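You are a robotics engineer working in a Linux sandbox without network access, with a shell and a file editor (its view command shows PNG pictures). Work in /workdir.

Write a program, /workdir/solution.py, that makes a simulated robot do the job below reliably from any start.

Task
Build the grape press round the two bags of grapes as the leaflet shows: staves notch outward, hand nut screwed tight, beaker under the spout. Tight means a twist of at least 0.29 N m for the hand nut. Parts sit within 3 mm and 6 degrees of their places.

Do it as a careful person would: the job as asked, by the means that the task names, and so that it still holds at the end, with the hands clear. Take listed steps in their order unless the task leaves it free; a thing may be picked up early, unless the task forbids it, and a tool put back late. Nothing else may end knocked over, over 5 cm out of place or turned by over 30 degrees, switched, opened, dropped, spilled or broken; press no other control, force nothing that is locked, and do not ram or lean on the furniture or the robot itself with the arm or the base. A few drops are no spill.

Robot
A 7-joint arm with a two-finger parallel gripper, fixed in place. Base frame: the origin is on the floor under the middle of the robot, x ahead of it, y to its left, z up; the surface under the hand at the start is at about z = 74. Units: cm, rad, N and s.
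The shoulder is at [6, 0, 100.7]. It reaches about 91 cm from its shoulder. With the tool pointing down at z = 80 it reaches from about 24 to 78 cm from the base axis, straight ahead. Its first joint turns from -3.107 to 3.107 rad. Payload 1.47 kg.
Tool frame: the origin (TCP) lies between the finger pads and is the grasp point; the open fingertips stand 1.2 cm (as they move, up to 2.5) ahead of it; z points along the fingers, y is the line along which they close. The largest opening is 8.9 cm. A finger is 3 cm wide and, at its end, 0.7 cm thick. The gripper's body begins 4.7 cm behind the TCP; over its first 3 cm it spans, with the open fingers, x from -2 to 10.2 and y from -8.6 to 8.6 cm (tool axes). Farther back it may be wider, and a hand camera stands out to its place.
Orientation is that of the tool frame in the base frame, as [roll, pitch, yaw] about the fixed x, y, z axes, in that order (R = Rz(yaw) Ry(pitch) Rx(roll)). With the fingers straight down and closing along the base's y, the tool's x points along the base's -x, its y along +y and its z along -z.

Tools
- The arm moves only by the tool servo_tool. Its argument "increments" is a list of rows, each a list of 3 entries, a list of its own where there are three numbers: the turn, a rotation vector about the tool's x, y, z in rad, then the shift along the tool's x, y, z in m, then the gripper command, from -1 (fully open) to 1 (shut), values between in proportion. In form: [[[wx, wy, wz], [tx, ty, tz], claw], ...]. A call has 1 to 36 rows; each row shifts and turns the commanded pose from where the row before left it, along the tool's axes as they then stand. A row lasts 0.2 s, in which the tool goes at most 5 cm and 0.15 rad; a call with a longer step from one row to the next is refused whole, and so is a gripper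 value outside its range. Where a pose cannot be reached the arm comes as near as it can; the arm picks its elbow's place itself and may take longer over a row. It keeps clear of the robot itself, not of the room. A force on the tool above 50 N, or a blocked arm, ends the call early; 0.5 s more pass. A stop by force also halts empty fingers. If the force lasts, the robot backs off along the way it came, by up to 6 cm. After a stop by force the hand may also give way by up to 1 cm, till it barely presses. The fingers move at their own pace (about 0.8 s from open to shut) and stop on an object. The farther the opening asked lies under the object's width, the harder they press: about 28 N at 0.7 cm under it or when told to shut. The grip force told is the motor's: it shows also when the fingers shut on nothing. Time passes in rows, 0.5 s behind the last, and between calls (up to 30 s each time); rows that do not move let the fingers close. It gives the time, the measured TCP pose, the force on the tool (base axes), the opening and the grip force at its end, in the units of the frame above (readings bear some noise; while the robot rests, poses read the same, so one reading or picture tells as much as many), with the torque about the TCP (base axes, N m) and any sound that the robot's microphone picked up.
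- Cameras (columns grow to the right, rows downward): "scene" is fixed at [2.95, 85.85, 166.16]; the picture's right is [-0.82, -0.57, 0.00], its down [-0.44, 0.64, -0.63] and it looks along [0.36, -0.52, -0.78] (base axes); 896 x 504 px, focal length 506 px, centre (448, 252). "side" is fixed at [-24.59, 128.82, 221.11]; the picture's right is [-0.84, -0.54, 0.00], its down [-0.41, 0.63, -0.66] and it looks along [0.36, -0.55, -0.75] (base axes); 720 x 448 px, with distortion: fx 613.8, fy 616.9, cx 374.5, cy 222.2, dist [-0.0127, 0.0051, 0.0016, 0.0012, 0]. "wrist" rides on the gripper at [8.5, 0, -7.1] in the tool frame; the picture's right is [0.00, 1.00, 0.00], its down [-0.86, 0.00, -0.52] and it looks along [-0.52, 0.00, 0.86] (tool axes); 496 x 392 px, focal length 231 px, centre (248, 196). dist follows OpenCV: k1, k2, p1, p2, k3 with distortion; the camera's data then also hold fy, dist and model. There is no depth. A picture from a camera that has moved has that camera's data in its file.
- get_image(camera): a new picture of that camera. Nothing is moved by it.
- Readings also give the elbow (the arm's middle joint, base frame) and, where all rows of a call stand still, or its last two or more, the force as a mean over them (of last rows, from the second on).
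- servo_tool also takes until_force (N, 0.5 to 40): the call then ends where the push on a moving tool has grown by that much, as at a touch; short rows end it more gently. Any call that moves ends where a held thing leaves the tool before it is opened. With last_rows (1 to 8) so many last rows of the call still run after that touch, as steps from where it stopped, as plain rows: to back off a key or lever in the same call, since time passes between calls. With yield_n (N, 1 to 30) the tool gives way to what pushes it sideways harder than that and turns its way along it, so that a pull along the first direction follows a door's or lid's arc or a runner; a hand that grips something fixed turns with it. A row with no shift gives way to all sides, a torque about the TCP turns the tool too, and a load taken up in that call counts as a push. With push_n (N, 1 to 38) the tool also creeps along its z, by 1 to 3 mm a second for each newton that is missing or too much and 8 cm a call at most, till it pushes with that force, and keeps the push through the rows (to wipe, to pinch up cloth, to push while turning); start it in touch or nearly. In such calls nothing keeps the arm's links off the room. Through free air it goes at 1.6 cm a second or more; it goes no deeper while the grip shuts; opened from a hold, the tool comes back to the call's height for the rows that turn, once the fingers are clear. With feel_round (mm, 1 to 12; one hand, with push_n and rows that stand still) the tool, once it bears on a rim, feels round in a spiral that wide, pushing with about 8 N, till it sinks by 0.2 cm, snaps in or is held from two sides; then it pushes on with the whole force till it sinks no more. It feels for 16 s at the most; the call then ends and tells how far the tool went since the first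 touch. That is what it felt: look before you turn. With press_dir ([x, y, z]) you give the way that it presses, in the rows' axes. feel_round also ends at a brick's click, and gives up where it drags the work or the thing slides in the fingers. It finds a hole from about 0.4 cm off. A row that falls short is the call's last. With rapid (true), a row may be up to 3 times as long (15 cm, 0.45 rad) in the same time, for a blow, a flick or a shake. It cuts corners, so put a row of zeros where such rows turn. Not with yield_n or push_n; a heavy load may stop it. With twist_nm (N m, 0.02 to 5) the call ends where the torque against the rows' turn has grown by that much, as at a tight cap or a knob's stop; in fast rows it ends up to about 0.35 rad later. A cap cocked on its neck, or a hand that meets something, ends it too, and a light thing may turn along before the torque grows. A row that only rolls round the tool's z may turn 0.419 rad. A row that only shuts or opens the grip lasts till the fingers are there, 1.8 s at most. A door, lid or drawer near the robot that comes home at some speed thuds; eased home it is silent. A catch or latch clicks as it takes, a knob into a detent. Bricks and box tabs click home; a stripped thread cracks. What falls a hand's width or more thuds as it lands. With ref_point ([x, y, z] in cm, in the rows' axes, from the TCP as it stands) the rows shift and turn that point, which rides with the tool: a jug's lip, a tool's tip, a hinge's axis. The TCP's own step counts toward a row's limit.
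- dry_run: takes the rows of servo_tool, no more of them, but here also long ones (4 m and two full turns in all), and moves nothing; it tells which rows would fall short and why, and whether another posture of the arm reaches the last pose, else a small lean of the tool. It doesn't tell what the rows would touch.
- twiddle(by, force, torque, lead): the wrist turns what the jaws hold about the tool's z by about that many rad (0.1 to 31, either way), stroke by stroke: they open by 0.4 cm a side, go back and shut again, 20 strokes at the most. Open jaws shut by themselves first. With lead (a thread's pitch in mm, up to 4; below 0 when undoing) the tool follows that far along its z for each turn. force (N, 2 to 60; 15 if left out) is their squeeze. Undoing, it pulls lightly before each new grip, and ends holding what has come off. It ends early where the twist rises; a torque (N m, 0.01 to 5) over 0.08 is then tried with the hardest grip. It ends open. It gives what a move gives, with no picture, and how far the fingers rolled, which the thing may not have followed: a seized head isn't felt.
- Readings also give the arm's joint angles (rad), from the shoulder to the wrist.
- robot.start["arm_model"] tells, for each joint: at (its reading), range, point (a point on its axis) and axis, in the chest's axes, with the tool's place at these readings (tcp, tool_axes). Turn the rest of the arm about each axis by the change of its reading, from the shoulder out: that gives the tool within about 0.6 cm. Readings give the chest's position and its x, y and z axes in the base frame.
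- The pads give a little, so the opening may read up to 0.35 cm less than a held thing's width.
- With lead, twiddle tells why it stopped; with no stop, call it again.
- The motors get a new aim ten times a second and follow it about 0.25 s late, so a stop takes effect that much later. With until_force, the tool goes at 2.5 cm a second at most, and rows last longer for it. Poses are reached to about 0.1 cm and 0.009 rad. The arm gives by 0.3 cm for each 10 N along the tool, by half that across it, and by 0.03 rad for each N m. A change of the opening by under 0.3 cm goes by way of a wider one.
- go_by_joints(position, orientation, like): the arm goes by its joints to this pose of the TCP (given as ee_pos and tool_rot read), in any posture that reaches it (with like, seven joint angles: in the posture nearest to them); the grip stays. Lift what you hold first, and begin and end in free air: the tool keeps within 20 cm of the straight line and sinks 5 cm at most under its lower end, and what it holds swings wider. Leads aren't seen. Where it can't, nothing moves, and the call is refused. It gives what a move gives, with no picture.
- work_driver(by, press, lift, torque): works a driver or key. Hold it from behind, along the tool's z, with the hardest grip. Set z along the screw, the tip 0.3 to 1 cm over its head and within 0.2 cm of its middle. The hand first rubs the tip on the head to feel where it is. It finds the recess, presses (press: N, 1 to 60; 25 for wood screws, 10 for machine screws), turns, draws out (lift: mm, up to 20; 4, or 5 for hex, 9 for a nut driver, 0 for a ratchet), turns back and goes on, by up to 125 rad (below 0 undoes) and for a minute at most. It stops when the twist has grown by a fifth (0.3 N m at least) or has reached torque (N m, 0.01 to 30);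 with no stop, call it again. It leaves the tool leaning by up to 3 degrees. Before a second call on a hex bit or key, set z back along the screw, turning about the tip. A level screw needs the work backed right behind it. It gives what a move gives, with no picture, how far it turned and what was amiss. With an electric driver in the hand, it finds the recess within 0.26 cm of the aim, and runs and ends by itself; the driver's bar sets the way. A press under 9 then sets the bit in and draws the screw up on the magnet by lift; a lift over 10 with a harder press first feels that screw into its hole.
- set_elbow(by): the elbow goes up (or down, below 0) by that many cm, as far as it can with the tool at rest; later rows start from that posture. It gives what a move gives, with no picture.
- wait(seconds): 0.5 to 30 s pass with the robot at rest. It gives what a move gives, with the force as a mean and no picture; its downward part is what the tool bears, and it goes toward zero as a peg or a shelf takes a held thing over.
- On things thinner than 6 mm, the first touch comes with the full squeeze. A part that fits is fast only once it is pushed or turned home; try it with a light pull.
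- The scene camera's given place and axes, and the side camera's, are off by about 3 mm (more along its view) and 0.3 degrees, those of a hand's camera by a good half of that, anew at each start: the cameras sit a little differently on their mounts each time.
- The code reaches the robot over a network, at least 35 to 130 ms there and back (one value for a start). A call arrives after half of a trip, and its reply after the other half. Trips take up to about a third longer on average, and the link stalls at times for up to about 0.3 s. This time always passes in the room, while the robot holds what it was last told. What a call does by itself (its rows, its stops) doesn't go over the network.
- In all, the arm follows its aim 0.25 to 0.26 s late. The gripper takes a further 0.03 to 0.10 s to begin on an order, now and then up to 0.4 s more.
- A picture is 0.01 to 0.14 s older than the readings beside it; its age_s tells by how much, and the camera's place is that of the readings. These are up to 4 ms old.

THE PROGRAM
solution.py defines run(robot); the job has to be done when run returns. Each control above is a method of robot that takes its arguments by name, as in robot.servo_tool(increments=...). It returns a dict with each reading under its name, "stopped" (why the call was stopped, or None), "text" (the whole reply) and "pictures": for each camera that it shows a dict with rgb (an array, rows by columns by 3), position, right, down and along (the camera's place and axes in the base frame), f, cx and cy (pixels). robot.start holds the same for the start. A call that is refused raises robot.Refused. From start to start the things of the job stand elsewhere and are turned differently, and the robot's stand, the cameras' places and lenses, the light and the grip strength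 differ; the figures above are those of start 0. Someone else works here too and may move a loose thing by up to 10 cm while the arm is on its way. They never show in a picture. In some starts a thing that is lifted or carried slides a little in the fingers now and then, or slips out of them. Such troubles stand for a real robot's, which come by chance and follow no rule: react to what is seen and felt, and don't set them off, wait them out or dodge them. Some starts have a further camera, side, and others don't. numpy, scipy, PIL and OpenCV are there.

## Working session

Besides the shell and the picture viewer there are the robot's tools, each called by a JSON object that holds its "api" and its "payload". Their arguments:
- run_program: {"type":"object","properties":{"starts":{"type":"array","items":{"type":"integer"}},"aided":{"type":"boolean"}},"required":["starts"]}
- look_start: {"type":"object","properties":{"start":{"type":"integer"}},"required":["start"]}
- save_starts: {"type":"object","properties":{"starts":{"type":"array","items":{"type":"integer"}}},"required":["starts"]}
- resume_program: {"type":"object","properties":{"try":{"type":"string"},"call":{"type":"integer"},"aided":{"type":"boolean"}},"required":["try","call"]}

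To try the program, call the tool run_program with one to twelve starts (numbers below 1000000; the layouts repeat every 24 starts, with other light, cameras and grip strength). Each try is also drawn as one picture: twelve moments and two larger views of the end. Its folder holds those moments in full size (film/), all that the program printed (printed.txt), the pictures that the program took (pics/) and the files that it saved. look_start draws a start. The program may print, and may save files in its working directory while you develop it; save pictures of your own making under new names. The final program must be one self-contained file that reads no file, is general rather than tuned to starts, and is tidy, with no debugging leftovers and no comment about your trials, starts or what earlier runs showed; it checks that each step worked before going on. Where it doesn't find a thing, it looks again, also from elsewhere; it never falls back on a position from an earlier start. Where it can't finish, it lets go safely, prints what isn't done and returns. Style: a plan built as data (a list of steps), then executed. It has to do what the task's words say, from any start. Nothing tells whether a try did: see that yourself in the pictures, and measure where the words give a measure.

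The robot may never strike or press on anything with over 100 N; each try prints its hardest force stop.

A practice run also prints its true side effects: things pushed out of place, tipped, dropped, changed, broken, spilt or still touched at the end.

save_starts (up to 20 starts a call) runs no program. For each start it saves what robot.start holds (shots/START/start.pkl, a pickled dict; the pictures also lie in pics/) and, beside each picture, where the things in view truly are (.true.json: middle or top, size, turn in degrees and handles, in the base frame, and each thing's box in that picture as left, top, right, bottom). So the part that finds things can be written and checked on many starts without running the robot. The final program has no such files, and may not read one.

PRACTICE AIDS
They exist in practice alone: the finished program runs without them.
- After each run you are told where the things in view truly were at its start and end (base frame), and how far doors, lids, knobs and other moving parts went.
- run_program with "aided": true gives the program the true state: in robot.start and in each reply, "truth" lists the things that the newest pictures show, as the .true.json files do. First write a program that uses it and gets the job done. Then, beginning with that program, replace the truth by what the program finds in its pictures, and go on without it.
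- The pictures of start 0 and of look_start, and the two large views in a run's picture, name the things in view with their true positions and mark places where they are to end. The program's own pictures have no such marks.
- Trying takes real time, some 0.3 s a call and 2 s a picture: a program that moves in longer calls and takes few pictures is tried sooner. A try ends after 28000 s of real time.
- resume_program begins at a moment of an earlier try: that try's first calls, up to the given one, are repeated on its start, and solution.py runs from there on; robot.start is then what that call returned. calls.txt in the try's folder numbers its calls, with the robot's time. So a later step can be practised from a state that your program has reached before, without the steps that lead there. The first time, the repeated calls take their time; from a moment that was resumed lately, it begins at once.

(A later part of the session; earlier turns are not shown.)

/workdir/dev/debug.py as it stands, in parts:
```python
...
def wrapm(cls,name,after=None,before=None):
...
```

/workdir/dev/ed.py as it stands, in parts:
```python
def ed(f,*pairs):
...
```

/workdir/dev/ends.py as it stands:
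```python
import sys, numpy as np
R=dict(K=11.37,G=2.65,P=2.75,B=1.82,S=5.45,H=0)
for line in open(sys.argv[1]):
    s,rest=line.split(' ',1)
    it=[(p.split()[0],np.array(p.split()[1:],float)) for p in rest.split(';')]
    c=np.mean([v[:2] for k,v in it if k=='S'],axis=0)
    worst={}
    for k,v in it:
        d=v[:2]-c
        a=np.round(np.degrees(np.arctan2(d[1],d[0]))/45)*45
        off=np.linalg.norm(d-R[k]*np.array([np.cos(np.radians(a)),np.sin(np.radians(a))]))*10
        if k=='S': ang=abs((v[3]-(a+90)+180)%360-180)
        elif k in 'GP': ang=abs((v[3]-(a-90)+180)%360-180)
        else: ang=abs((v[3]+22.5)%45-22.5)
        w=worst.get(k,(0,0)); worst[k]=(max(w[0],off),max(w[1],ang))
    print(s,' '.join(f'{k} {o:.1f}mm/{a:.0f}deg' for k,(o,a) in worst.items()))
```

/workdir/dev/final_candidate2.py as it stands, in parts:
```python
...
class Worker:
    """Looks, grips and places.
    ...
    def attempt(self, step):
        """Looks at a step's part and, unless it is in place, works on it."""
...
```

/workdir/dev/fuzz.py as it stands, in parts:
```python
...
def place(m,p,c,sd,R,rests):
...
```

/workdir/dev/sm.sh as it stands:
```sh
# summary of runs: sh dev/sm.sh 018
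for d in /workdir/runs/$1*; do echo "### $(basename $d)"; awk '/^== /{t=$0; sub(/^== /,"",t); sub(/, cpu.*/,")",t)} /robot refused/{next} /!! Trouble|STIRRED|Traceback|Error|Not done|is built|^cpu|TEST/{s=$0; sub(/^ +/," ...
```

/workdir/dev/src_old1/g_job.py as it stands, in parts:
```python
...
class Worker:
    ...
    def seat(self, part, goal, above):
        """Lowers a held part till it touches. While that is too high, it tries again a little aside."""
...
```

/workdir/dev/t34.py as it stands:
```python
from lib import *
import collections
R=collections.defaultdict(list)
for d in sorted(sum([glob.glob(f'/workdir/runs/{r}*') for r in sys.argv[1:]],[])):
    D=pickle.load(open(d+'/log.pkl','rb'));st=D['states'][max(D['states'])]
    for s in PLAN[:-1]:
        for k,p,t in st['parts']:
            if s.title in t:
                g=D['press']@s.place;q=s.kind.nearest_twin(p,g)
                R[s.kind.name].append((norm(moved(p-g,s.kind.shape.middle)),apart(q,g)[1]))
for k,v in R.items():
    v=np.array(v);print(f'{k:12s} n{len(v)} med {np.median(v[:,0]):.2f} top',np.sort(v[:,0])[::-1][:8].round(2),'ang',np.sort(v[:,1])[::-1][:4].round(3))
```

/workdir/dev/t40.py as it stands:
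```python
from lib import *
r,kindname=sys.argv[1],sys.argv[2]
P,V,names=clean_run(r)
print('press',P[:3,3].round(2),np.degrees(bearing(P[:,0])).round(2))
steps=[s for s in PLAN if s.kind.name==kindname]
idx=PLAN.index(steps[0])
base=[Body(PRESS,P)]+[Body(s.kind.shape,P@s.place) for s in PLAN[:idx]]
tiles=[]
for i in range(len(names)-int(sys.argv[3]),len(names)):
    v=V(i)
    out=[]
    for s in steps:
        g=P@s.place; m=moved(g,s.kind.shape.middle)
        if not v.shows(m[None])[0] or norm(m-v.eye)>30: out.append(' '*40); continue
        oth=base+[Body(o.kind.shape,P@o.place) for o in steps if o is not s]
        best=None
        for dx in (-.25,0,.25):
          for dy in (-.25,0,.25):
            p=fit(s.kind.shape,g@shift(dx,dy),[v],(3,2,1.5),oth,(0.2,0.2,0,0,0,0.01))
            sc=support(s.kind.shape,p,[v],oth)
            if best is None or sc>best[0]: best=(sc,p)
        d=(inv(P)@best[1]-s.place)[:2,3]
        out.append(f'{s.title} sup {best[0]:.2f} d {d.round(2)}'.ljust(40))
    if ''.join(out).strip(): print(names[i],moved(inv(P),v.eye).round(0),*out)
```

```bash
cd /workdir/dev; export OMP_NUM_THREADS=1 OPENBLAS_NUM_THREADS=1; sed -i 's/(0.2,0.2,0,0,0,0.01)/(0.2,0.2,1e-3,1e-4,1e-4,0.01)/' t40.py; python t40.py 035_start140 block 52 & python t40.py 035_start145 "half plate" 70 > /tmp/p145.txt; wait; cat /tmp/p145.txt
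```

```text
press [ 59.67 -20.34  74.  ] -134.83
488 [-12.  -0.  31.] block 1 sup 0.20 d [-0.29 -0.23]         block 2 sup 0.30 d [-0.28 -0.1 ]        
490 [10. -5. 31.] block 1 sup 0.25 d [ 0.27 -0.35]         block 2 sup 0.23 d [-0.37  0.09]        
508 [-0.  5. 30.] block 1 sup 0.32 d [-0.27 -0.22]         block 2 sup 0.35 d [ 0.08 -0.21]        
511 [-0.  6. 29.] block 1 sup 0.33 d [-0.29 -0.27]         block 2 sup 0.30 d [-0.02 -0.26]        
514 [-0.  7. 27.] block 1 sup 0.28 d [-0.34  0.04]         block 2 sup 0.36 d [ 0.04 -0.31]        
524 [-11.   4.  31.] block 1 sup 0.20 d [ 0.31 -0.06]         block 2 sup 0.31 d [-0.27  0.29]        
526 [10.  4. 31.] block 1 sup 0.28 d [0.31 0.17]           block 2 sup 0.20 d [-0.38 -0.09]        
544 [-5.  0. 30.] block 1 sup 0.25 d [ 0.19 -0.01]         block 2 sup 0.28 d [-0.23  0.02]        
547 [-6.  0. 27.] block 1 sup 0.28 d [-0.05 -0.  ]         block 2 sup 0.31 d [ 0.08 -0.  ]        
555 [ -0. -13.  33.] block 1 sup 0.88 d [-0.15 -0.03]         block 2 sup 0.46 d [ 0.13 -0.39]        
557 [12.  6. 34.] block 1 sup 0.82 d [-0.1 -0. ]           block 2 sup 0.32 d [-0.04 -0.4 ]        
577 [-11.  -0.  29.] block 1 sup 0.13 d [-0.2  -0.23]         block 2 sup 0.27 d [-0.3  -0.26]        
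579 [-11.  -0.  30.] block 1 sup 0.08 d [0.54 0.23]           block 2 sup 0.30 d [-0.23  0.27]        
582 [-10.  -0.  27.] block 1 sup 0.56 d [-0.15 -0.02]         block 2 sup 0.27 d [-0.08 -0.05]        
590 [-10.  -4.  36.] block 1 sup 0.81 d [-0.14  0.01]         block 2 sup 0.87 d [-0.25 -0.02]        
592 [-1. 11. 35.] block 1 sup 0.81 d [-0.16  0.03]         block 2 sup 0.87 d [-0.24  0.02]        
611 [-4.  7. 33.] block 1 sup 0.56 d [-0.17  0.05]         block 2 sup 0.76 d [-0.24  0.01]        
613 [-4.  7. 31.] block 1 sup 0.54 d [-0.21  0.04]         block 2 sup 0.65 d [-0.26 -0.  ]        
621 [-9.  6. 36.] block 1 sup 0.48 d [-0.23  0.02]         block 2 sup 0.72 d [-0.3  -0.03]        
623 [11. -2. 36.] block 1 sup 0.75 d [-0.1   0.07]         block 2 sup 0.56 d [-0.16  0.02]        
641 [-4.  7. 33.] block 1 sup 0.44 d [-0.2   0.05]         block 2 sup 0.70 d [-0.25  0.02]        
643 [-4.  7. 31.] block 1 sup 0.48 d [-0.21  0.04]         block 2 sup 0.68 d [-0.24  0.  ]        
651 [-14.   1.  35.] block 1 sup 0.49 d [-0.21  0.01]         block 2 sup 0.76 d [-0.32 -0.04]        
653 [ 8. 11. 35.] block 1 sup 0.68 d [-0.15  0.07]         block 2 sup 0.55 d [-0.24  0.  ]        
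671 [-2.  8. 33.] block 1 sup 0.42 d [-0.19  0.03]         block 2 sup 0.64 d [-0.23  0.01]        
673 [-2.  8. 32.] block 1 sup 0.42 d [-0.21  0.04]         block 2 sup 0.61 d [-0.25  0.01]        
686 [-12.  -3.  38.] block 1 sup 0.38 d [-0.14 -0.02]         block 2 sup 0.79 d [-0.23 -0.06]        
688 [10.  7. 38.] block 1 sup 0.75 d [-0.11  0.03]         block 2 sup 0.37 d [-0.16 -0.01]        
press [55.99 -9.65 74.  ] -135.27
395 [-8.  0. 36.] half plate 1 sup 0.41 d [0.15 0.06]      half plate 2 sup 0.36 d [ 0.08 -0.15]   
397 [-8.  0. 28.] half plate 1 sup 0.37 d [-0.02 -0.05]    half plate 2 sup 0.31 d [ 0.19 -0.03]   
401 [-8.  0. 28.] half plate 1 sup 0.35 d [0.07 0.03]      half plate 2 sup 0.34 d [ 0.19 -0.05]   
410 [-17.  -7.  29.] half plate 1 sup 0.26 d [ 0.26 -0.05]    half plate 2 sup 0.25 d [ 0.27 -0.01]   
412 [ 8. -3. 30.] half plate 1 sup 0.30 d [-0.25  0.02]    half plate 2 sup 0.31 d [-0.28 -0.25]   
430 [-1. -0. 32.] half plate 1 sup 0.34 d [ 0.07 -0.13]    half plate 2 sup 0.34 d [0.39 0.16]     
432 [-1. -0. 27.] half plate 1 sup 0.32 d [-0.33  0.01]    half plate 2 sup 0.33 d [-0.24  0.2 ]   
440 [ -4. -11.  33.] half plate 1 sup 0.30 d [ 0.44 -0.03]    half plate 2 sup 0.34 d [-0.06 -0.19]   
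442 [12.  0. 33.] half plate 1 sup 0.41 d [-0.38  0.19]    half plate 2 sup 0.34 d [-0.3 -0.2]     
461 [-0. 11. 30.] half plate 1 sup 0.21 d [0.03 0.15]      half plate 2 sup 0.11 d [0.3  0.11]     
464 [ 0. 10. 28.] half plate 1 sup 0.35 d [-0.   -0.22]    half plate 2 sup 0.23 d [-0.26 -0.13]   
475 [-8. -2. 33.] half plate 1 sup 0.81 d [-0.08  0.07]    half plate 2 sup 0.36 d [ 0.22 -0.18]   
477 [ 9. -2. 32.] half plate 1 sup 0.79 d [-0.08  0.06]    half plate 2 sup 0.32 d [-0.38 -0.09]   
496 [  0. -11.  30.] half plate 1 sup 0.25 d [-0.05 -0.28]    half plate 2 sup 0.28 d [0.13 0.2 ]     
499 [  0. -10.  28.] half plate 1 sup 0.45 d [-0.06  0.05]    half plate 2 sup 0.38 d [-0.23  0.1 ]   
510 [-10.   1.  32.] half plate 1 sup 0.84 d [-0.06  0.07]    half plate 2 sup 0.70 d [-0.14 -0.12]   
512 [12. -2. 32.] half plate 1 sup 0.76 d [-0.06  0.05]    half plate 2 sup 0.77 d [-0.13 -0.15]   
532 [ 3. 11. 31.] half plate 1 sup 0.80 d [-0.04  0.08]    half plate 2 sup 0.48 d [-0.13 -0.14]   
535 [ 2. 11. 28.] half plate 1 sup 0.64 d [-0.06  0.07]    half plate 2 sup 0.38 d [-0.17 -0.19]   
544 [ -3. -11.  34.] half plate 1 sup 0.52 d [-0.06  0.09]    half plate 2 sup 0.64 d [-0.17 -0.11]   
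546 [11.  8. 34.] half plate 1 sup 0.52 d [-0.05  0.08]    half plate 2 sup 0.45 d [-0.16 -0.18]   
565 [-12.  -0.  30.] half plate 1 sup 0.42 d [-0.06  0.08]    half plate 2 sup 0.47 d [-0.16 -0.17]   
568 [-10.  -0.  27.] half plate 1 sup 0.34 d [0.37 0.11]      half plate 2 sup 0.38 d [-0.12 -0.18]   
577 [-13.  -5.  34.] half plate 1 sup 0.32 d [-0.04  0.08]    half plate 2 sup 0.33 d [-0.1  -0.14]   
579 [ 4. 12. 33.] half plate 1 sup 0.45 d [-0.1  0. ]      half plate 2 sup 0.31 d [-0.15 -0.2 ]   
582 [ -7. -24.  16.] half plate 1 sup 0.00 d [-0.25 -0.25]    half plate 2 sup 0.14 d [-0.   -0.04]   
597 [-4.  7. 33.] half plate 1 sup 0.41 d [-0.11  0.07]    half plate 2 sup 0.30 d [-0.16 -0.16]   
599 [-4.  7. 31.] half plate 1 sup 0.44 d [-0.    0.07]    half plate 2 sup 0.30 d [-0.1  -0.11]   
608 [-12.   5.  35.] half plate 1 sup 0.31 d [-0.11  0.13]    half plate 2 sup 0.36 d [-0.16 -0.14]   
610 [ 9.  8. 35.] half plate 1 sup 0.35 d [-0.05  0.06]    half plate 2 sup 0.31 d [-0.13 -0.13]   
627 [-4.  7. 33.] half plate 1 sup 0.40 d [-0.06  0.03]    half plate 2 sup 0.24 d [-0.12 -0.16]   
629 [-4.  7. 32.] half plate 1 sup 0.46 d [-0.08  0.1 ]    half plate 2 sup 0.28 d [-0.14 -0.1 ]   
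637 [-13.  -1.  36.] half plate 1 sup 0.33 d [-0.07  0.13]    half plate 2 sup 0.29 d [-0.15 -0.09]   
640 [ 6. 12. 36.] half plate 1 sup 0.41 d [-0.07  0.08]    half plate 2 sup 0.35 d [-0.17 -0.12]   
658 [-6.  6. 33.] half plate 1 sup 0.37 d [-0.07  0.07]    half plate 2 sup 0.34 d [-0.14 -0.12]   
660 [-6.  6. 32.] half plate 1 sup 0.34 d [-0.09  0.1 ]    half plate 2 sup 0.34 d [-0.14 -0.12]   
672 [-11.  -5.  38.] half plate 1 sup 0.24 d [-0.04  0.06]    half plate 2 sup 0.31 d [-0.17 -0.16]   
674 [ 9.  8. 38.] half plate 1 sup 0.40 d [-0.34 -0.14]    half plate 2 sup 0.27 d [-0.17 -0.14]   
```

```bash
cd /workdir/dev; export OMP_NUM_THREADS=1 OPENBLAS_NUM_THREADS=1; grep -n "step.seat.middle) <" src_old*/g_job.py | cut -c1-190; python t34.py 033; echo; python t34.py 029 027; echo; python t32.py 033 2>&1 | tail -40 | cut -c1-200
```

```text
src_old2/g_job.py:389:        return norm(step.part.middle - step.seat.middle) < 0.27 and apart(pose, step.seat.pose)[1] < 0.09
src_old3/g_job.py:407:        return norm(step.part.middle - step.seat.middle) < 0.27 and apart(pose, step.seat.pose)[1] < 0.09
src_old4/g_job.py:416:        return norm(step.part.middle - step.seat.middle) < 0.27 and apart(pose, step.seat.pose)[1] < 0.09
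src_old5/g_job.py:424:        return norm(step.part.middle - step.seat.middle) < 0.27 and apart(pose, step.seat.pose)[1] < 0.09
src_old6/g_job.py:441:        return norm(step.part.middle - step.seat.middle) < 0.27 and apart(pose, step.seat.pose)[1] < 0.09
src_old7/g_job.py:448:        return norm(step.part.middle - step.seat.middle) < 0.25 and apart(pose, step.seat.pose)[1] < 0.09
beaker       n12 med 0.11 top [0.23 0.18 0.16 0.15 0.12 0.11 0.11 0.1 ] ang [0.026 0.021 0.017 0.015]
bag          n24 med 0.13 top [0.24 0.23 0.19 0.18 0.17 0.17 0.16 0.16] ang [0.051 0.051 0.049 0.047]
stave        n96 med 0.06 top [0.19 0.19 0.18 0.15 0.15 0.14 0.14 0.13] ang [0.047 0.041 0.034 0.032]
hoop         n12 med 0.10 top [0.23 0.16 0.11 0.11 0.1  0.1  0.1  0.1 ] ang [0.016 0.014 0.014 0.012]
half plate   n24 med 0.09 top [0.22 0.17 0.16 0.14 0.14 0.14 0.13 0.12] ang [0.025 0.022 0.021 0.021]
block        n24 med 0.10 top [0.2  0.19 0.19 0.18 0.14 0.13 0.13 0.13] ang [0.037 0.036 0.036 0.035]
disc         n12 med 0.09 top [0.11 0.11 0.1  0.1  0.1  0.1  0.09 0.09] ang [0.058 0.048 0.043 0.043]
washer       n12 med 0.07 top [0.09 0.09 0.09 0.08 0.08 0.07 0.07 0.06] ang [0.049 0.043 0.039 0.035]

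beaker       n16 med 0.13 top [0.21 0.18 0.18 0.16 0.16 0.16 0.14 0.14] ang [0.03  0.021 0.021 0.021]
bag          n32 med 0.16 top [0.26 0.23 0.22 0.21 0.21 0.2  0.2  0.19] ang [0.079 0.061 0.058 0.054]
stave        n128 med 0.06 top [0.15 0.15 0.15 0.15 0.14 0.14 0.12 0.12] ang [0.042 0.029 0.027 0.026]
hoop         n16 med 0.10 top [0.24 0.2  0.18 0.14 0.13 0.12 0.11 0.1 ] ang [0.027 0.02  0.019 0.018]
half plate   n32 med 0.12 top [0.26 0.25 0.24 0.22 0.22 0.19 0.18 0.18] ang [0.025 0.022 0.02  0.018]
block        n32 med 0.10 top [0.24 0.18 0.18 0.18 0.15 0.15 0.15 0.14] ang [0.064 0.06  0.053 0.04 ]
disc         n16 med 0.09 top [0.15 0.14 0.14 0.12 0.11 0.1  0.1  0.1 ] ang [0.07  0.062 0.045 0.039]
washer       n15 med 0.06 top [0.1  0.09 0.09 0.08 0.08 0.08 0.06 0.06] ang [0.057 0.055 0.042 0.038]

beaker under t n 12 mean [ 0.01  0.03  0.02  0.02  0.05  0.    0.06 11.53] sd [0.05 0.03 0.05 0.03 0.05 0.06 0.06 8.22] max [ 0.1   0.19  0.18 21.  ]
bag 1          n 12 mean [-0.    0.03  0.01  0.05 -0.05  0.05  0.01  0.41] sd [0.05 0.05 0.06 0.04 0.1  0.1  0.06 0.89] max [0.25 0.3  0.13 2.  ]
bag 2          n 12 mean [ 0.01 -0.02  0.01  0.    0.02 -0.02  0.97  0.99] sd [0.05 0.04 0.05 0.04 0.09 0.07 2.16 1.08] max [0.24 0.13 5.83 2.6 ]
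stave          n 95 mean [-0.01 -0.    0.   -0.01 -0.    0.01  0.   -0.13] sd [0.06 0.06 0.05 0.04 0.08 0.06 0.05 0.44] max [0.4  0.21 0.19 1.5 ]
hoop           n 13 mean [-0.    0.   -0.05  0.04 -0.06 -0.03 -0.03 -0.05] sd [0.05 0.06 0.05 0.05 0.09 0.04 0.03 0.32] max [0.26 0.1  0.09 0.7 ]
half plate 1   n 12 mean [-0.   -0.02 -0.02  0.14 -0.02  0.07  0.01  0.16] sd [0.04 0.04 0.04 0.07 0.05 0.07 0.05 0.3 ] max [0.11 0.19 0.13 0.6 ]
half plate 2   n 12 mean [-0.   -0.01 -0.03 -0.   -0.02  0.03 -0.01 -0.31] sd [0.03 0.03 0.02 0.03 0.04 0.06 0.06 0.37] max [0.09 0.12 0.12 0.9 ]
block 1        n 12 mean [-0.   -0.02 -0.01  0.03 -0.1   0.04 -0.03 -0.06] sd [0.03 0.04 0.05 0.03 0.07 0.04 0.04 0.33] max [0.22 0.1  0.11 0.6 ]
block 2        n 12 mean [-0.01  0.01 -0.01  0.03 -0.01 -0.02  0.   -0.11] sd [0.05 0.03 0.03 0.03 0.06 0.07 0.06 0.21] max [0.14 0.16 0.09 0.4 ]
disc           n 12 mean [ -0.03   0.03  -0.     0.04  -0.01   0.05   0.07 -59.32] sd [ 0.05  0.02  0.04  0.04  0.04  0.05  0.35 20.59] max [ 0.08  0.11  1.21 81.4 ]
washer         n 12 mean [  0.01   0.01   0.     0.04  -0.     0.04   0.   -67.17] sd [ 0.04  0.05  0.03  0.03  0.03  0.04  0.03 12.66] max [ 0.06  0.08  0.07 79.7 ]
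hand nut       n 12 mean [-0.    0.    0.01 -0.03  0.02  0.    0.24 12.34] sd [ 0.04  0.06  0.05  0.05  0.03  0.03  0.47 56.11] max [ 0.08  0.05  1.05 83.6 ]
```

```bash
cd /workdir/dev; export OMP_NUM_THREADS=1 OPENBLAS_NUM_THREADS=1; cp -r src src_old8
python - <<'E'
from ed import ed
ed('g_job' if False else 'f_plan') if False else None
E
grep -n "class Step" -r src; cat ed.py; cat mk.sh; sed -n 1,60p debug.py
```

```text
src/g_job.py:6:class Step:
def ed(f,*pairs):
    p='/workdir/dev/src/'+f+'.py' if '.' not in f else '/workdir/dev/'+f;s=open(p).read()
    for a,b in zip(pairs[::2],pairs[1::2]):
        if isinstance(a,tuple):
            i=s.index(a[0]);j=s.index(a[1],i+1) if a[1] else len(s);s=s[:i]+b+s[j:]
        else:
            assert s.count(a)==1,(s.count(a),a);s=s.replace(a,b)
    open(p,'w').write(s)
cd /workdir/dev; cat src/*.py $@ > ../solution.py; python -c "compile(open('../solution.py').read(),'s','exec')"


# ======== development harness
import pickle, time, traceback
np.set_printoptions(precision=2, suppress=True, linewidth=200)
LOG=[]; W=[None]; NC=[0]
def fmt(T):
    w=W[0]
    if w and w.scene: T=inv(w.scene.press)@T
    return "[%.2f %.2f %.2f] u%.0f,%.0f%s y%.1f"%(*T[:3,3],*T[:2,2]*1000,'' if T[2,2]>0 else 'v',np.degrees(bearing(T[:,0])))
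def wrapm(cls,name,after=None,before=None):
    if not hasattr(cls,name): return
    f=getattr(cls,name)
    def g(self,*a,**k):
        b=before(self,*a,**k) if before else None
        r=f(self,*a,**k)
        if after: after(self,r,b,*a,**k)
        return r
    setattr(cls,name,g)
def _note(self,r,b,reply): self.reply=reply; self.force=np.array(reply['ft_force'])
wrapm(Arm,'note',_note)
def _snap(self,v,b):
    NC[0]+=1
    LOG.append(dict(lost=[(k.name,p) for k,p in self.lost],png=cv2.imencode('.png',v.rgb)[1],f=v.focal,c=v.centre+.5,cam=v.pose,tool=self.arm.pose,opening=self.arm.opening,fits=[],
        parts=[(p.kind.name,p.pose) for p in self.scene.parts] if self.scene else [],load=[(p.kind.name,p.pose) for p in self.load]))
    print(f"  #{NC[0]} PIC {len(LOG)-1}")
wrapm(Worker,'snap',_snap)
wrapm(Worker,'__init__',lambda self,r,b,*a:W.__setitem__(0,self))
def _call(self,r,b,tool,**k):
    NC[0]+=1; rp=self.reply; k=dict(k); n=len(k.pop('increments',[])); [k.pop(x,0) for x in ('position','like','orientation')]
    ld=W[0].load if W[0] else []
    extra={x:rp[x] for x in rp if not x.startswith('stopped') and x not in ('time_s','ee_pos','tool_rot','ft_force','wrist_torque','opening','finger_force','joint angles','elbow','chest position','chest axes','stopped','text','pictures','truth','mean force',"joints allow a turn about the tool's z of")}
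    print(f"  #{NC[0]} {tool[:5]}{n or ''} {' '.join(f'{a[0]}{b}' for a,b in k.items())} t{rp['time_s']:.0f} {'L' if ld else 'T'}{fmt(self.pose@ld[0].pose if ld else self.pose)} F{self.force} o{self.opening} {'STOP '+r.replace('the force on the tool changed by as much as was asked','touch').split('; the commanded')[0] if r else ''} {extra or ''}")
wrapm(Arm,'call',_call)
def _held(self,r,b,part,*a,**k):
    LOG[-1]['fits'].append((part.kind.name,self.arm.pose@part.pose))
    print(f"    held: change {unscrew(shift(z=-1.5)@part.pose@inv(b)@shift(z=1.5)).round(3).tolist()} {r} {fmt(self.arm.pose@part.pose)}")
wrapm(Worker,'see_held',_held,lambda self,part,*a,**k:part.pose)
def _exam(self,r,b,part,views):
    for e in LOG[-len(views):]: e['fits'].append((part.kind.name,part.pose))
    print(f"    examine {part.kind.name}: {fmt(part.pose)} trust {r:.2f} lead {part.lead:.0f} moved {np.array(apart(b,part.pose))} each {np.array([self.trust(part.kind,part.pose,[v],self.bodies(part)) for v in views])}")
wrapm(Scene,'examine',_exam,lambda self,part,views:part.pose)
wrapm(Scene,'stirred',lambda self,r,b,part,views:r and print('    STIRRED',part.kind.name,fmt(part.pose)))
wrapm(Scene,'find_parts',lambda self,r,b,*a,**k:[print('    found',p.kind.name,fmt(p.pose),round(self.trust(p.kind,p.pose,a[3],self.bodies(p)),2)) for p in r])
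wrapm(Scene,'find_staves',lambda self,r,b,*a,**k:print('    found staves',len(self.parts)))
wrapm(Worker,'seize',None,lambda self,part,start,g,v:print('    grip',part.kind.name,'w',start.widths[g],fmt(start.hold(g)[0]),'tip',moved(part.kind.grips[0][g],[0,0,fingertip(start.widths[g]-.3)]),'cost %.2f'%start.grip_cost[g],'way',start.seat.way.round(1).tolist()))
wrapm(Worker,'drag',None,lambda self,part:print('TEST drag',part.kind.name,fmt(part.pose)))
wrapm(Worker,'put',None,lambda self,part,end,*a,**k:print('    put',part.kind.name,fmt(end.pose)))
def _do(self,step,*a,**k):
    print(f"== {step.title} /{step.attempts} (call {NC[0]}, cpu {time.process_time():.0f})")
    if self.scene and not self.load:
        STATES[NC[0]]=dict(mount=self.mount,press=self.scene.press,fix=[self.scene.fixtures[s].pose for s in FIXTURES],title=step.title,
        parts=[(p.kind.name,p.pose,[s.title for s in self.plan if s.part is p]) for p in self.scene.parts],flags=[(p.doubted,p.tight) for p in self.scene.parts],claw=self.arm.claw,aim=self.arm.aim,
        lost=[(k.name,p) for k,p in self.lost],searched=self.searched,trail=list(self.trail),shunned=list(self.scene.shunned),swing=self.swing)
STATES={}
wrapm(Worker,'attempt',None,_do)
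_T=Trouble.__init__
def _tinit(self,*a): print('  !! Trouble',*a); _T(self,*a)
Trouble.__init__=_tinit
_run=run
```

```bash
cd /workdir/dev; export OMP_NUM_THREADS=1 OPENBLAS_NUM_THREADS=1; python - <<'E'
from ed import ed
ed('g_job',
'''With `slack` it is let go that much early.
''','''With `slack` it is let go that much early.
    It is set anew unless it is seen `within` some distance of its place.
''',
'''    slack: float = 0.0
    seat''','''    slack: float = 0.0
    within: float = TOLERANCE
    seat''',
'''@dataclass(eq=False)
class Step:''','''TOLERANCE = 0.25


@dataclass(eq=False)
class Step:''',
"(0, 0.05, 4.5), (0, 0, 3.9)))) for","(0, 0.05, 4.5), (0, 0, 3.9))), within=0.18) for",
"(0, 0, 3), (0, 0, 1.3)))) for","(0, 0, 3), (0, 0, 1.3))), within=0.18) for",
'''was last seen at its place."""''','''was last seen at its place. A narrow limit widens with each attempt."""''',
'''        return norm(step.part.middle - step.seat.middle) < 0.25 and''','''        limit = min(step.within + 0.01 * step.attempts, TOLERANCE)
        return norm(step.part.middle - step.seat.middle) < limit and''')
E
cat > reseat.py <<'E'

# ---- test: every plate and block is set twice
_in_place=Worker.in_place
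PUTS={}
def _count(self,r,b,part,seat,*a,**k):
    for s in self.plan:
        if s.seat is seat: PUTS[s.title]=PUTS.get(s.title,0)+1
wrapm(Worker,'put',_count)
Worker.in_place=lambda self,step:_in_place(self,step) and (step.within>.2 or PUTS.get(step.title,0)>1)
E
sh mk.sh; diff ../solution.py final_candidate2.py; awk 'length>120' ../solution.py; timeout 400 python mock.py 26 2>&1 | tail -3 | cut -c1-200; sh mk.sh debug.py reseat.py
```

```text
1546,1548d1545
< TOLERANCE = 0.25
< 
< 
1554d1550
<     It is set anew unless it is seen `within` some distance of its place.
1562d1557
<     within: float = TOLERANCE
1581c1576
<            spun(k * pi, ((0, 1.5, 6), (0, 0.05, 4.5), (0, 0, 3.9))), within=0.18) for k in range(2)),
---
>            spun(k * pi, ((0, 1.5, 6), (0, 0.05, 4.5), (0, 0, 3.9)))) for k in range(2)),
1583c1578
<            spun(k * pi, ((1, 0, 4.5), (0, 0, 3), (0, 0, 1.3))), within=0.18) for k in range(2)),
---
>            spun(k * pi, ((1, 0, 4.5), (0, 0, 3), (0, 0, 1.3)))) for k in range(2)),
1992c1987
<         """Whether a step's part was last seen at its place. A narrow limit widens with each attempt."""
---
>         """Whether a step's part was last seen at its place."""
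1996,1997c1991
<         limit = min(step.within + 0.01 * step.attempts, TOLERANCE)
<         return norm(step.part.middle - step.seat.middle) < limit and apart(pose, step.seat.pose)[1] < 0.09
---
>         return norm(step.part.middle - step.seat.middle) < 0.25 and apart(pose, step.seat.pose)[1] < 0.09
start 26
The press is built and the hand nut is tight.
26 calls 469 cpu 51
```

{"api": "run_program", "payload": {"starts": [148,149,150,151,152,155,165,169], "aided": true}}

```text
start 148: the program ran to its end; ended at 1340 s after 735 calls; force stops 0; side effects: none; picture: runs/036_start148/film.png
truly, at the start (base frame, cm): juice beaker middle [19.4, -46.0, 77.4], turned -78.0 degrees; bag of grapes middle [47.3, -65.0, 76.9], turned -16.0 degrees; half round plate middle [40.5, -43.3, 76.4], turned -55.0 degrees; press block middle [29.7, -29.7, 75.1], turned -141.0 degrees; bag of grapes middle [64.4, -41.3, 76.9], turned 51.0 degrees; half round plate middle [25.1, -54.7, 76.2], turned -60.0 degrees; press block middle [32.4, -47.1, 76.2], turned -6.0 degrees; basket stave middle [76.4, 7.1, 79.7], turned -138.0 degrees; basket stave middle [71.8, 3.0, 79.7], turned -138.0 degrees; basket stave middle [67.2, -1.2, 79.7], turned -138.0 degrees; basket stave middle [62.6, -5.3, 79.7], turned -138.0 degrees; basket stave middle [80.6, 2.5, 79.7], turned -138.0 degrees; basket stave middle [76.0, -1.6, 79.7], turned -138.0 degrees; basket stave middle [71.3, -5.8, 79.7], turned -138.0 degrees; basket stave middle [66.7, -9.9, 79.7], turned -138.0 degrees; basket hoop middle [92.0, -8.1, 75.8], turned -7.0 degrees
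truly, at the end (base frame, cm): juice beaker middle [51.7, -35.4, 77.5], turned -122.0 degrees; bag of grapes middle [57.6, -25.5, 84.1], turned 44.0 degrees; half round plate middle [61.5, -29.4, 88.3], turned -135.0 degrees; press block middle [58.3, -28.7, 90.7], turned -45.0 degrees; bag of grapes middle [61.5, -29.3, 84.1], turned -133.0 degrees; half round plate middle [57.7, -25.5, 88.3], turned 45.0 degrees; press block middle [60.9, -26.1, 90.7], turned 135.0 degrees; basket stave middle [59.6, -21.9, 85.8], turned 180.0 degrees; basket stave middle [65.0, -27.4, 85.8], turned 90.0 degrees; basket stave middle [59.6, -32.8, 85.8], turned 0.0 degrees; basket stave middle [54.2, -27.4, 85.8], turned -90.0 degrees; basket stave middle [63.4, -23.5, 85.8], turned 135.0 degrees; basket stave middle [63.5, -31.2, 85.8], turned 45.0 degrees; basket stave middle [55.8, -31.2, 85.8], turned -45.0 degrees; basket stave middle [55.8, -23.5, 85.8], turned -135.0 degrees; basket hoop middle [59.5, -27.4, 89.2], turned 45.0 degrees

start 149: the program ran to its end; ended at 1450 s after 862 calls; force stops 0; side effects: none; picture: runs/036_start149/film.png
truly, at the start (base frame, cm): juice beaker middle [40.3, 9.5, 77.4], turned -71.0 degrees; bag of grapes middle [67.8, -2.2, 76.9], turned 17.0 degrees; half round plate middle [53.9, 7.0, 76.4], turned -90.0 degrees; press block middle [59.8, -3.8, 76.2], turned 95.0 degrees; bag of grapes middle [53.2, -15.2, 76.9], turned 19.0 degrees; half round plate middle [53.9, -5.4, 76.4], turned -90.0 degrees; press block middle [66.6, -10.3, 75.1], turned -110.0 degrees; basket stave middle [36.7, 67.1, 79.7], turned -83.0 degrees; basket stave middle [37.5, 61.0, 79.7], turned -83.0 degrees; basket stave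 middle [38.2, 54.8, 79.7], turned -83.0 degrees; basket stave middle [38.9, 48.7, 79.7], turned -83.0 degrees; basket stave middle [42.9, 67.9, 79.7], turned -83.0 degrees; basket stave middle [43.6, 61.7, 79.7], turned -83.0 degrees; basket stave middle [44.3, 55.5, 79.7], turned -83.0 degrees; basket stave middle [45.1, 49.4, 79.7], turned -83.0 degrees; basket hoop middle [54.5, 68.4, 75.9], turned 119.0 degrees
truly, at the end (base frame, cm): juice beaker middle [51.6, 21.4, 77.5], turned -154.0 degrees; bag of grapes middle [54.2, 32.7, 84.1], turned -93.0 degrees; half round plate middle [54.3, 32.8, 88.3], turned -90.0 degrees; press block middle [51.4, 31.1, 90.7], turned -179.0 degrees; bag of grapes middle [48.8, 32.7, 84.1], turned 92.0 degrees; half round plate middle [48.8, 32.8, 88.3], turned 89.0 degrees; press block middle [51.5, 34.9, 90.7], turned 0.0 degrees; basket stave middle [47.6, 36.7, 85.8], turned -135.0 degrees; basket stave middle [55.3, 36.7, 85.8], turned 135.0 degrees; basket stave middle [55.3, 29.0, 85.8], turned 45.0 degrees; basket stave middle [47.6, 29.0, 85.8], turned -45.0 degrees; basket stave middle [51.5, 38.3, 85.8], turned 180.0 degrees; basket stave middle [57.0, 32.8, 85.8], turned 90.0 degrees; basket stave middle [51.5, 27.4, 85.8], turned 0.0 degrees; basket stave middle [46.0, 32.8, 85.8], turned -90.0 degrees; basket hoop middle [51.5, 32.9, 89.2], turned -90.0 degrees

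start 150: the program ran to its end; ended at 1295 s after 710 calls; force stops 0; side effects: none; picture: runs/036_start150/film.png
truly, at the start (base frame, cm): juice beaker middle [10.8, -33.8, 76.8], turned -15.0 degrees; bag of grapes middle [38.3, -60.0, 76.9], turned 94.0 degrees; half round plate middle [28.3, -22.3, 75.3], turned -54.0 degrees; press block middle [19.9, -49.4, 76.2], turned -163.0 degrees; bag of grapes middle [49.2, -42.4, 76.9], turned -122.0 degrees; half round plate middle [14.8, -57.6, 75.8], turned 159.0 degrees; press block middle [6.4, -49.9, 75.1], turned 103.0 degrees; basket stave middle [64.5, 14.5, 79.7], turned -131.0 degrees; basket stave middle [60.4, 9.9, 79.7], turned -131.0 degrees; basket stave middle [56.3, 5.2, 79.7], turned -131.0 degrees; basket stave middle [52.3, 0.5, 79.7], turned -131.0 degrees; basket stave middle [69.2, 10.4, 79.7], turned -131.0 degrees; basket stave middle [65.1, 5.8, 79.7], turned -131.0 degrees; basket stave middle [61.0, 1.1, 79.7], turned -131.0 degrees; basket stave middle [56.9, -3.5, 79.7], turned -131.0 degrees; basket hoop middle [67.7, -8.5, 75.9], turned 33.0 degrees
truly, at the end (base frame, cm): juice beaker middle [40.9, -31.9, 77.5], turned -92.0 degrees; bag of grapes middle [47.1, -21.9, 84.1], turned 46.0 degrees; half round plate middle [51.1, -25.9, 88.3], turned -135.0 degrees; press block middle [47.8, -25.1, 90.7], turned -45.0 degrees; bag of grapes middle [51.0, -25.8, 84.1], turned -137.0 degrees; half round plate middle [47.1, -21.9, 88.3], turned 45.0 degrees; press block middle [50.3, -22.6, 90.7], turned -45.0 degrees; basket stave middle [49.0, -18.4, 85.8], turned 180.0 degrees; basket stave middle [54.4, -23.9, 85.8], turned 90.0 degrees; basket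 stave middle [49.0, -29.3, 85.8], turned 0.0 degrees; basket stave middle [43.5, -23.9, 85.8], turned -90.0 degrees; basket stave middle [52.9, -20.0, 85.8], turned 135.0 degrees; basket stave middle [52.9, -27.7, 85.8], turned 45.0 degrees; basket stave middle [45.1, -27.7, 85.8], turned -45.0 degrees; basket stave middle [45.2, -20.0, 85.8], turned -135.0 degrees; basket hoop middle [49.0, -23.9, 89.2], turned 45.0 degrees

start 151: the program ran to its end; ended at 1230 s after 717 calls; force stops 0; side effects: none; picture: runs/036_start151/film.png
truly, at the start (base frame, cm): juice beaker middle [23.6, -58.4, 76.8], turned -91.0 degrees; bag of grapes middle [36.8, -33.4, 78.0], turned 31.0 degrees; half round plate middle [55.0, -43.5, 75.3], turned 30.0 degrees; press block middle [30.8, -64.6, 75.1], turned -32.0 degrees; bag of grapes middle [38.1, -43.9, 78.0], turned -141.0 degrees; half round plate middle [11.3, -50.5, 75.3], turned -179.0 degrees; press block middle [38.4, -59.1, 76.2], turned 65.0 degrees; basket stave middle [71.7, 9.7, 79.7], turned -136.0 degrees; basket stave middle [67.3, 5.4, 79.7], turned -136.0 degrees; basket stave middle [62.8, 1.1, 79.7], turned -136.0 degrees; basket stave middle [58.3, -3.2, 79.7], turned -136.0 degrees; basket stave middle [76.0, 5.2, 79.7], turned -136.0 degrees; basket stave middle [71.6, 0.9, 79.7], turned -136.0 degrees; basket stave middle [67.1, -3.4, 79.7], turned -136.0 degrees; basket stave middle [62.6, -7.7, 79.7], turned -136.0 degrees; basket hoop middle [74.4, -16.2, 75.9], turned 143.0 degrees
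truly, at the end (base frame, cm): juice beaker middle [48.0, -32.0, 77.5], turned -73.0 degrees; bag of grapes middle [58.0, -25.8, 84.1], turned -138.0 degrees; half round plate middle [58.2, -25.8, 88.3], turned -135.0 degrees; press block middle [57.4, -22.5, 90.7], turned 135.0 degrees; bag of grapes middle [54.2, -21.9, 84.1], turned 46.0 degrees; half round plate middle [54.1, -22.0, 88.3], turned 45.0 degrees; press block middle [54.9, -25.0, 90.7], turned 135.0 degrees; basket stave middle [56.1, -18.4, 85.8], turned -180.0 degrees; basket stave middle [61.5, -23.9, 85.8], turned 90.0 degrees; basket stave middle [56.1, -29.3, 85.8], turned 0.0 degrees; basket stave middle [50.6, -23.8, 85.8], turned -90.0 degrees; basket stave middle [60.0, -20.0, 85.8], turned 135.0 degrees; basket stave middle [60.0, -27.7, 85.8], turned 45.0 degrees; basket stave middle [52.2, -27.7, 85.8], turned -45.0 degrees; basket stave middle [52.2, -20.0, 85.8], turned -135.0 degrees; basket hoop middle [56.1, -23.8, 89.2], turned -135.0 degrees

start 152: the program ran to its end; ended at 1489 s after 832 calls; force stops 0; side effects: none; picture: runs/036_start152/film.png
truly, at the start (base frame, cm): juice beaker middle [37.4, -23.5, 76.3], turned 125.0 degrees; bag of grapes middle [65.7, 11.4, 76.9], turned 102.0 degrees; half round plate middle [53.9, 2.0, 76.4], turned -90.0 degrees; press block middle [66.6, -11.6, 75.1], turned 92.0 degrees; bag of grapes middle [55.4, -21.1, 76.9], turned 170.0 degrees; half round plate middle [47.2, 1.8, 76.4], turned -93.0 degrees; press block middle [37.3, 14.1, 75.1], turned -167.0 degrees; basket stave middle [37.8, 64.4, 79.7], turned -87.0 degrees; basket stave middle [38.1, 58.2, 79.7], turned -87.0 degrees; basket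 stave middle [38.5, 52.0, 79.7], turned -87.0 degrees; basket stave middle [38.9, 45.8, 79.7], turned -87.0 degrees; basket stave middle [43.9, 64.7, 79.7], turned -87.0 degrees; basket stave middle [44.3, 58.6, 79.7], turned -87.0 degrees; basket stave middle [44.7, 52.4, 79.7], turned -87.0 degrees; basket stave middle [45.1, 46.2, 79.7], turned -87.0 degrees; basket hoop middle [62.2, 59.9, 75.9], turned -74.0 degrees
truly, at the end (base frame, cm): juice beaker middle [51.5, 16.3, 77.5], turned 89.0 degrees; bag of grapes middle [54.3, 27.8, 84.1], turned -93.0 degrees; half round plate middle [54.4, 27.8, 88.3], turned -90.0 degrees; press block middle [51.5, 29.6, 90.7], turned 180.0 degrees; bag of grapes middle [48.8, 27.9, 84.1], turned 91.0 degrees; half round plate middle [48.8, 27.8, 88.3], turned 90.0 degrees; press block middle [51.5, 26.2, 90.7], turned -180.0 degrees; basket stave middle [47.6, 31.7, 85.8], turned -135.0 degrees; basket stave middle [55.3, 31.7, 85.8], turned 135.0 degrees; basket stave middle [55.4, 24.0, 85.8], turned 45.0 degrees; basket stave middle [47.7, 24.0, 85.8], turned -45.0 degrees; basket stave middle [51.5, 33.3, 85.8], turned -180.0 degrees; basket stave middle [57.0, 27.8, 85.8], turned 90.0 degrees; basket stave middle [51.5, 22.4, 85.8], turned 0.0 degrees; basket stave middle [46.0, 27.8, 85.8], turned -90.0 degrees; basket hoop middle [51.5, 27.9, 89.2], turned -90.0 degrees

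start 155: the program ran to its end; ended at 1238 s after 732 calls; force stops 0; side effects: none; picture: runs/036_start155/film.png
truly, at the start (base frame, cm): juice beaker middle [62.7, 7.4, 76.9], turned 23.0 degrees; bag of grapes middle [32.5, 23.4, 76.9], turned 24.0 degrees; half round plate middle [77.8, 25.2, 75.3], turned -47.0 degrees; press block middle [23.9, 30.3, 75.1], turned -20.0 degrees; bag of grapes middle [60.5, 32.7, 78.0], turned 154.0 degrees; half round plate middle [59.8, 17.4, 76.4], turned -126.0 degrees; press block middle [71.9, 31.1, 75.7], turned -153.0 degrees; basket stave middle [-1.1, 59.0, 79.7], turned -34.0 degrees; basket stave middle [4.0, 55.5, 79.7], turned -34.0 degrees; basket stave middle [9.1, 52.0, 79.7], turned -34.0 degrees; basket stave middle [14.3, 48.6, 79.7], turned -34.0 degrees; basket stave middle [2.3, 64.1, 79.7], turned -34.0 degrees; basket stave middle [7.5, 60.6, 79.7], turned -34.0 degrees; basket stave middle [12.6, 57.2, 79.7], turned -34.0 degrees; basket stave middle [17.7, 53.7, 79.7], turned -34.0 degrees; basket hoop middle [22.8, 66.3, 75.9], turned -29.0 degrees
truly, at the end (base frame, cm): juice beaker middle [42.5, 37.4, 77.5], turned 50.0 degrees; bag of grapes middle [36.4, 47.4, 84.1], turned -43.0 degrees; half round plate middle [32.5, 43.6, 88.3], turned 135.0 degrees; press block middle [35.7, 44.2, 90.7], turned 45.0 degrees; bag of grapes middle [32.6, 43.5, 84.1], turned 134.0 degrees; half round plate middle [36.5, 47.5, 88.3], turned -45.0 degrees; press block middle [33.2, 46.8, 90.7], turned -135.0 degrees; basket stave middle [29.0, 45.5, 85.8], turned -90.0 degrees; basket stave middle [34.5, 50.9, 85.8], turned 180.0 degrees; basket stave middle [39.9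, 45.5, 85.8], turned 90.0 degrees; basket stave middle [34.4, 40.0, 85.8], turned 0.0 degrees; basket stave middle [30.6, 49.3, 85.8], turned -135.0 degrees; basket stave middle [38.3, 49.3, 85.8], turned 135.0 degrees; basket stave middle [38.3, 41.6, 85.8], turned 45.0 degrees; basket stave middle [30.6, 41.6, 85.8], turned -45.0 degrees; basket hoop middle [34.5, 45.5, 89.2], turned 135.0 degrees

start 165: the program ran to its end; ended at 1462 s after 849 calls; force stops 0; side effects: none; picture: runs/036_start165/film.png
truly, at the start (base frame, cm): juice beaker middle [47.7, -28.4, 76.8], turned 168.0 degrees; bag of grapes middle [84.7, -13.6, 76.9], turned -73.0 degrees; half round plate middle [68.2, -6.9, 76.4], turned -90.0 degrees; press block middle [57.9, -3.4, 76.2], turned 103.0 degrees; bag of grapes middle [61.5, -31.4, 76.9], turned 162.0 degrees; half round plate middle [68.3, -19.3, 76.4], turned -90.0 degrees; press block middle [75.8, -20.1, 76.2], turned -142.0 degrees; basket stave middle [51.9, 55.2, 79.7], turned -91.0 degrees; basket stave middle [51.8, 49.0, 79.7], turned -91.0 degrees; basket stave middle [51.7, 42.8, 79.7], turned -91.0 degrees; basket stave middle [51.5, 36.6, 79.7], turned -91.0 degrees; basket stave middle [58.1, 55.1, 79.7], turned -91.0 degrees; basket stave middle [58.0, 48.9, 79.7], turned -91.0 degrees; basket stave middle [57.9, 42.7, 79.7], turned -91.0 degrees; basket stave middle [57.7, 36.5, 79.7], turned -91.0 degrees; basket hoop middle [73.1, 50.2, 75.9], turned -82.0 degrees
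truly, at the end (base frame, cm): juice beaker middle [66.5, 6.3, 77.5], turned -150.0 degrees; bag of grapes middle [69.2, 17.7, 84.1], turned -91.0 degrees; half round plate middle [69.4, 17.8, 88.3], turned -90.0 degrees; press block middle [66.6, 16.1, 90.7], turned 180.0 degrees; bag of grapes middle [63.8, 17.9, 84.1], turned 91.0 degrees; half round plate middle [63.8, 17.8, 88.3], turned 90.0 degrees; press block middle [66.6, 19.7, 90.7], turned 0.0 degrees; basket stave middle [62.7, 21.7, 85.8], turned -135.0 degrees; basket stave middle [70.3, 21.7, 85.8], turned 135.0 degrees; basket stave middle [70.3, 14.0, 85.8], turned 45.0 degrees; basket stave middle [62.6, 14.0, 85.8], turned -45.0 degrees; basket stave middle [66.5, 23.3, 85.8], turned 180.0 degrees; basket stave middle [72.0, 17.8, 85.8], turned 90.0 degrees; basket stave middle [66.5, 12.4, 85.8], turned 0.0 degrees; basket stave middle [61.0, 17.8, 85.8], turned -90.0 degrees; basket hoop middle [66.5, 17.8, 89.2], turned -90.0 degrees

start 169: the program ran to its end; ended at 1256 s after 707 calls; force stops 0; side effects: none; picture: runs/036_start169/film.png
truly, at the start (base frame, cm): juice beaker middle [27.3, -27.3, 77.4], turned 108.0 degrees; bag of grapes middle [28.9, -40.1, 78.0], turned -57.0 degrees; half round plate middle [36.8, -21.0, 76.4], turned 122.0 degrees; press block middle [48.4, -38.2, 75.1], turned 60.0 degrees; bag of grapes middle [35.2, -51.9, 77.6], turned 112.0 degrees; half round plate middle [12.9, -39.0, 75.3], turned -178.0 degrees; press block middle [25.2, -12.2, 75.1], turned 21.0 degrees; basket stave middle [71.9, 27.8, 79.7], turned -140.0 degrees; basket stave middle [67.1, 23.8, 79.7], turned -140.0 degrees; basket stave middle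 [62.4, 19.8, 79.7], turned -140.0 degrees; basket stave middle [57.6, 15.9, 79.7], turned -140.0 degrees; basket stave middle [75.8, 23.0, 79.7], turned -140.0 degrees; basket stave middle [71.1, 19.1, 79.7], turned -140.0 degrees; basket stave middle [66.3, 15.1, 79.7], turned -140.0 degrees; basket stave middle [61.6, 11.1, 79.7], turned -140.0 degrees; basket hoop middle [80.6, 9.9, 75.9], turned 32.0 degrees
truly, at the end (base frame, cm): juice beaker middle [48.1, -17.8, 77.5], turned 46.0 degrees; bag of grapes middle [58.0, -11.7, 84.1], turned -137.0 degrees; half round plate middle [58.1, -11.7, 88.3], turned -135.0 degrees; press block middle [54.8, -10.9, 90.7], turned 135.0 degrees; bag of grapes middle [54.3, -7.8, 84.1], turned 46.0 degrees; half round plate middle [54.3, -7.7, 88.3], turned 45.0 degrees; press block middle [57.4, -8.3, 90.7], turned 135.0 degrees; basket stave middle [56.1, -4.2, 85.8], turned -180.0 degrees; basket stave middle [61.5, -9.7, 85.8], turned 90.0 degrees; basket stave middle [56.1, -15.1, 85.8], turned 0.0 degrees; basket stave middle [50.6, -9.7, 85.8], turned -90.0 degrees; basket stave middle [59.9, -5.8, 85.8], turned 135.0 degrees; basket stave middle [60.0, -13.5, 85.8], turned 45.0 degrees; basket stave middle [52.2, -13.6, 85.8], turned -45.0 degrees; basket stave middle [52.2, -5.9, 85.8], turned -135.0 degrees; basket hoop middle [56.0, -9.7, 89.2], turned 45.0 degrees
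```

```bash
cd /workdir/dev; sh mk.sh; sh sm.sh 036 | cut -c1-150; for d in ../runs/036_*; do echo $d; grep -aE "^== (half|block)|examine (half plate|block): \[-?[0-3]\.[0-9]+ -?[0-3]\." $d/printed.txt | grep -a examine | sed -E 's/ *examine (half )?//; s/ u.*//' | tr '\n' ';'; echo; done
```

```text
### 036_start148
  stave 3 /2 (call 212): STIRRED bag [-0.21 2.47 7.29] u38,58 y-1.2
  hand nut /2 (call 729): The press is built and the hand nut is tight.
  hand nut /2 (call 729): cpu 123
### 036_start149
  half plate 2 /1 (call 501): the part slipped out of the fingers
    found half plate [38.17 2.06 1.11] u-0,0 y0.3 0.79
  block 2 /1 (call 645): the block has moved
  block 2 /2 (call 653): the block is not where it was
    found block [48.07 18.22 0.01] u-0,0 y160.9 0.68
  washer /1 (call 760): the part slipped out of the fingers
    found washer [10.86 -13.07 0.01] u-0,0 y83.2 0.85
  hand nut /2 (call 855): The press is built and the hand nut is tight.
  hand nut /2 (call 855): cpu 138
### 036_start150
  hand nut /2 (call 705): The press is built and the hand nut is tight.
  hand nut /2 (call 705): cpu 114
### 036_start151
  hand nut /2 (call 712): The press is built and the hand nut is tight.
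  hand nut /2 (call 712): cpu 100
### 036_start152
  bag 1 /1 (call 54): the part slipped out of the fingers
    found bag [16.76 14.02 0.00] u-0,-0 y-177.3 0.65
    found half plate [22.84 -3.97 1.11] u-0,-0 y18.0 0.67
     x2
  half plate 2 /3 (call 586): stopped in row 8: the force on the tool changed by as much as was asked
  hand nut /2 (call 827): The press is built and the hand nut is tight.
  hand nut /2 (call 827): cpu 124
### 036_start155
  hand nut /2 (call 726): The press is built and the hand nut is tight.
  hand nut /2 (call 726): cpu 101
### 036_start165
  hand nut /2 (call 844): The press is built and the hand nut is tight.
  hand nut /2 (call 844): cpu 145
### 036_start169
  hand nut /2 (call 702): The press is built and the hand nut is tight.
  hand nut /2 (call 702): cpu 102
../runs/036_start148
plate: [0.02 2.60 13.02];plate: [0.06 2.61 12.98];plate: [-0.00 -2.54 13.00];plate: [0.06 -2.50 13.04];block: [1.64 0.01 15.58];block: [1.82 -0.03 15.61];block: [-1.73 0.07 15.58];block: [-1.81 -0.02 15.60];
../runs/036_start149
plate: [0.02 2.75 12.94];plate: [0.00 2.66 12.93];plate: [-0.11 -2.56 13.09];plate: [0.01 -2.54 12.94];block: [1.78 0.11 15.62];block: [1.72 -0.10 15.57];block: [-2.07 0.12 15.59];block: [-2.02 0.01 15.57];
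../runs/036_start150
plate: [-0.12 2.67 13.10];plate: [-0.02 2.73 13.01];plate: [-0.07 -2.55 13.04];plate: [0.01 -2.54 13.03];block: [1.70 -0.06 15.58];block: [1.69 0.08 15.56];block: [-1.89 -0.06 15.57];block: [-1.81 -0.03 15.71];
../runs/036_start151
plate: [-0.12 2.72 12.97];plate: [-0.14 2.74 13.04];plate: [-0.02 -2.68 13.02];plate: [0.06 -2.58 12.96];block: [1.80 -0.08 15.70];block: [1.65 0.08 15.60];block: [-1.83 -0.03 15.64];block: [-1.78 -0.03 15.65];
../runs/036_start152
plate: [0.05 2.69 13.01];plate: [0.01 2.72 12.97];plate: [0.02 -2.58 13.02];plate: [-0.04 -2.60 12.93];plate: [0.06 -2.61 13.04];block: [1.64 0.01 15.63];block: [1.61 0.04 15.55];block: [-1.81 -0.06 15.64];block: [-1.72 0.03 15.61];
../runs/036_start155
plate: [-0.04 2.76 13.00];plate: [-0.04 2.66 12.99];plate: [0.22 -2.62 13.02];plate: [-0.02 -2.58 12.99];block: [1.63 0.09 15.60];block: [1.74 -0.02 15.62];block: [-1.73 -0.04 15.56];block: [-1.87 0.02 15.63];
../runs/036_start165
plate: [0.02 2.62 13.16];plate: [0.04 2.69 13.08];plate: [-0.03 -2.56 13.00];plate: [0.03 -2.55 13.06];block: [1.63 0.06 15.63];block: [1.69 0.02 15.63];block: [-1.84 -0.06 15.60];block: [-1.83 -0.03 15.65];
../runs/036_start169
plate: [-0.07 2.67 12.93];plate: [0.00 2.68 12.90];plate: [-0.03 -2.71 12.96];plate: [-0.17 -2.58 12.90];block: [1.74 -0.02 15.59];block: [1.81 0.00 15.56];block: [-1.80 0.04 15.54];block: [-1.87 -0.05 15.57];
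```

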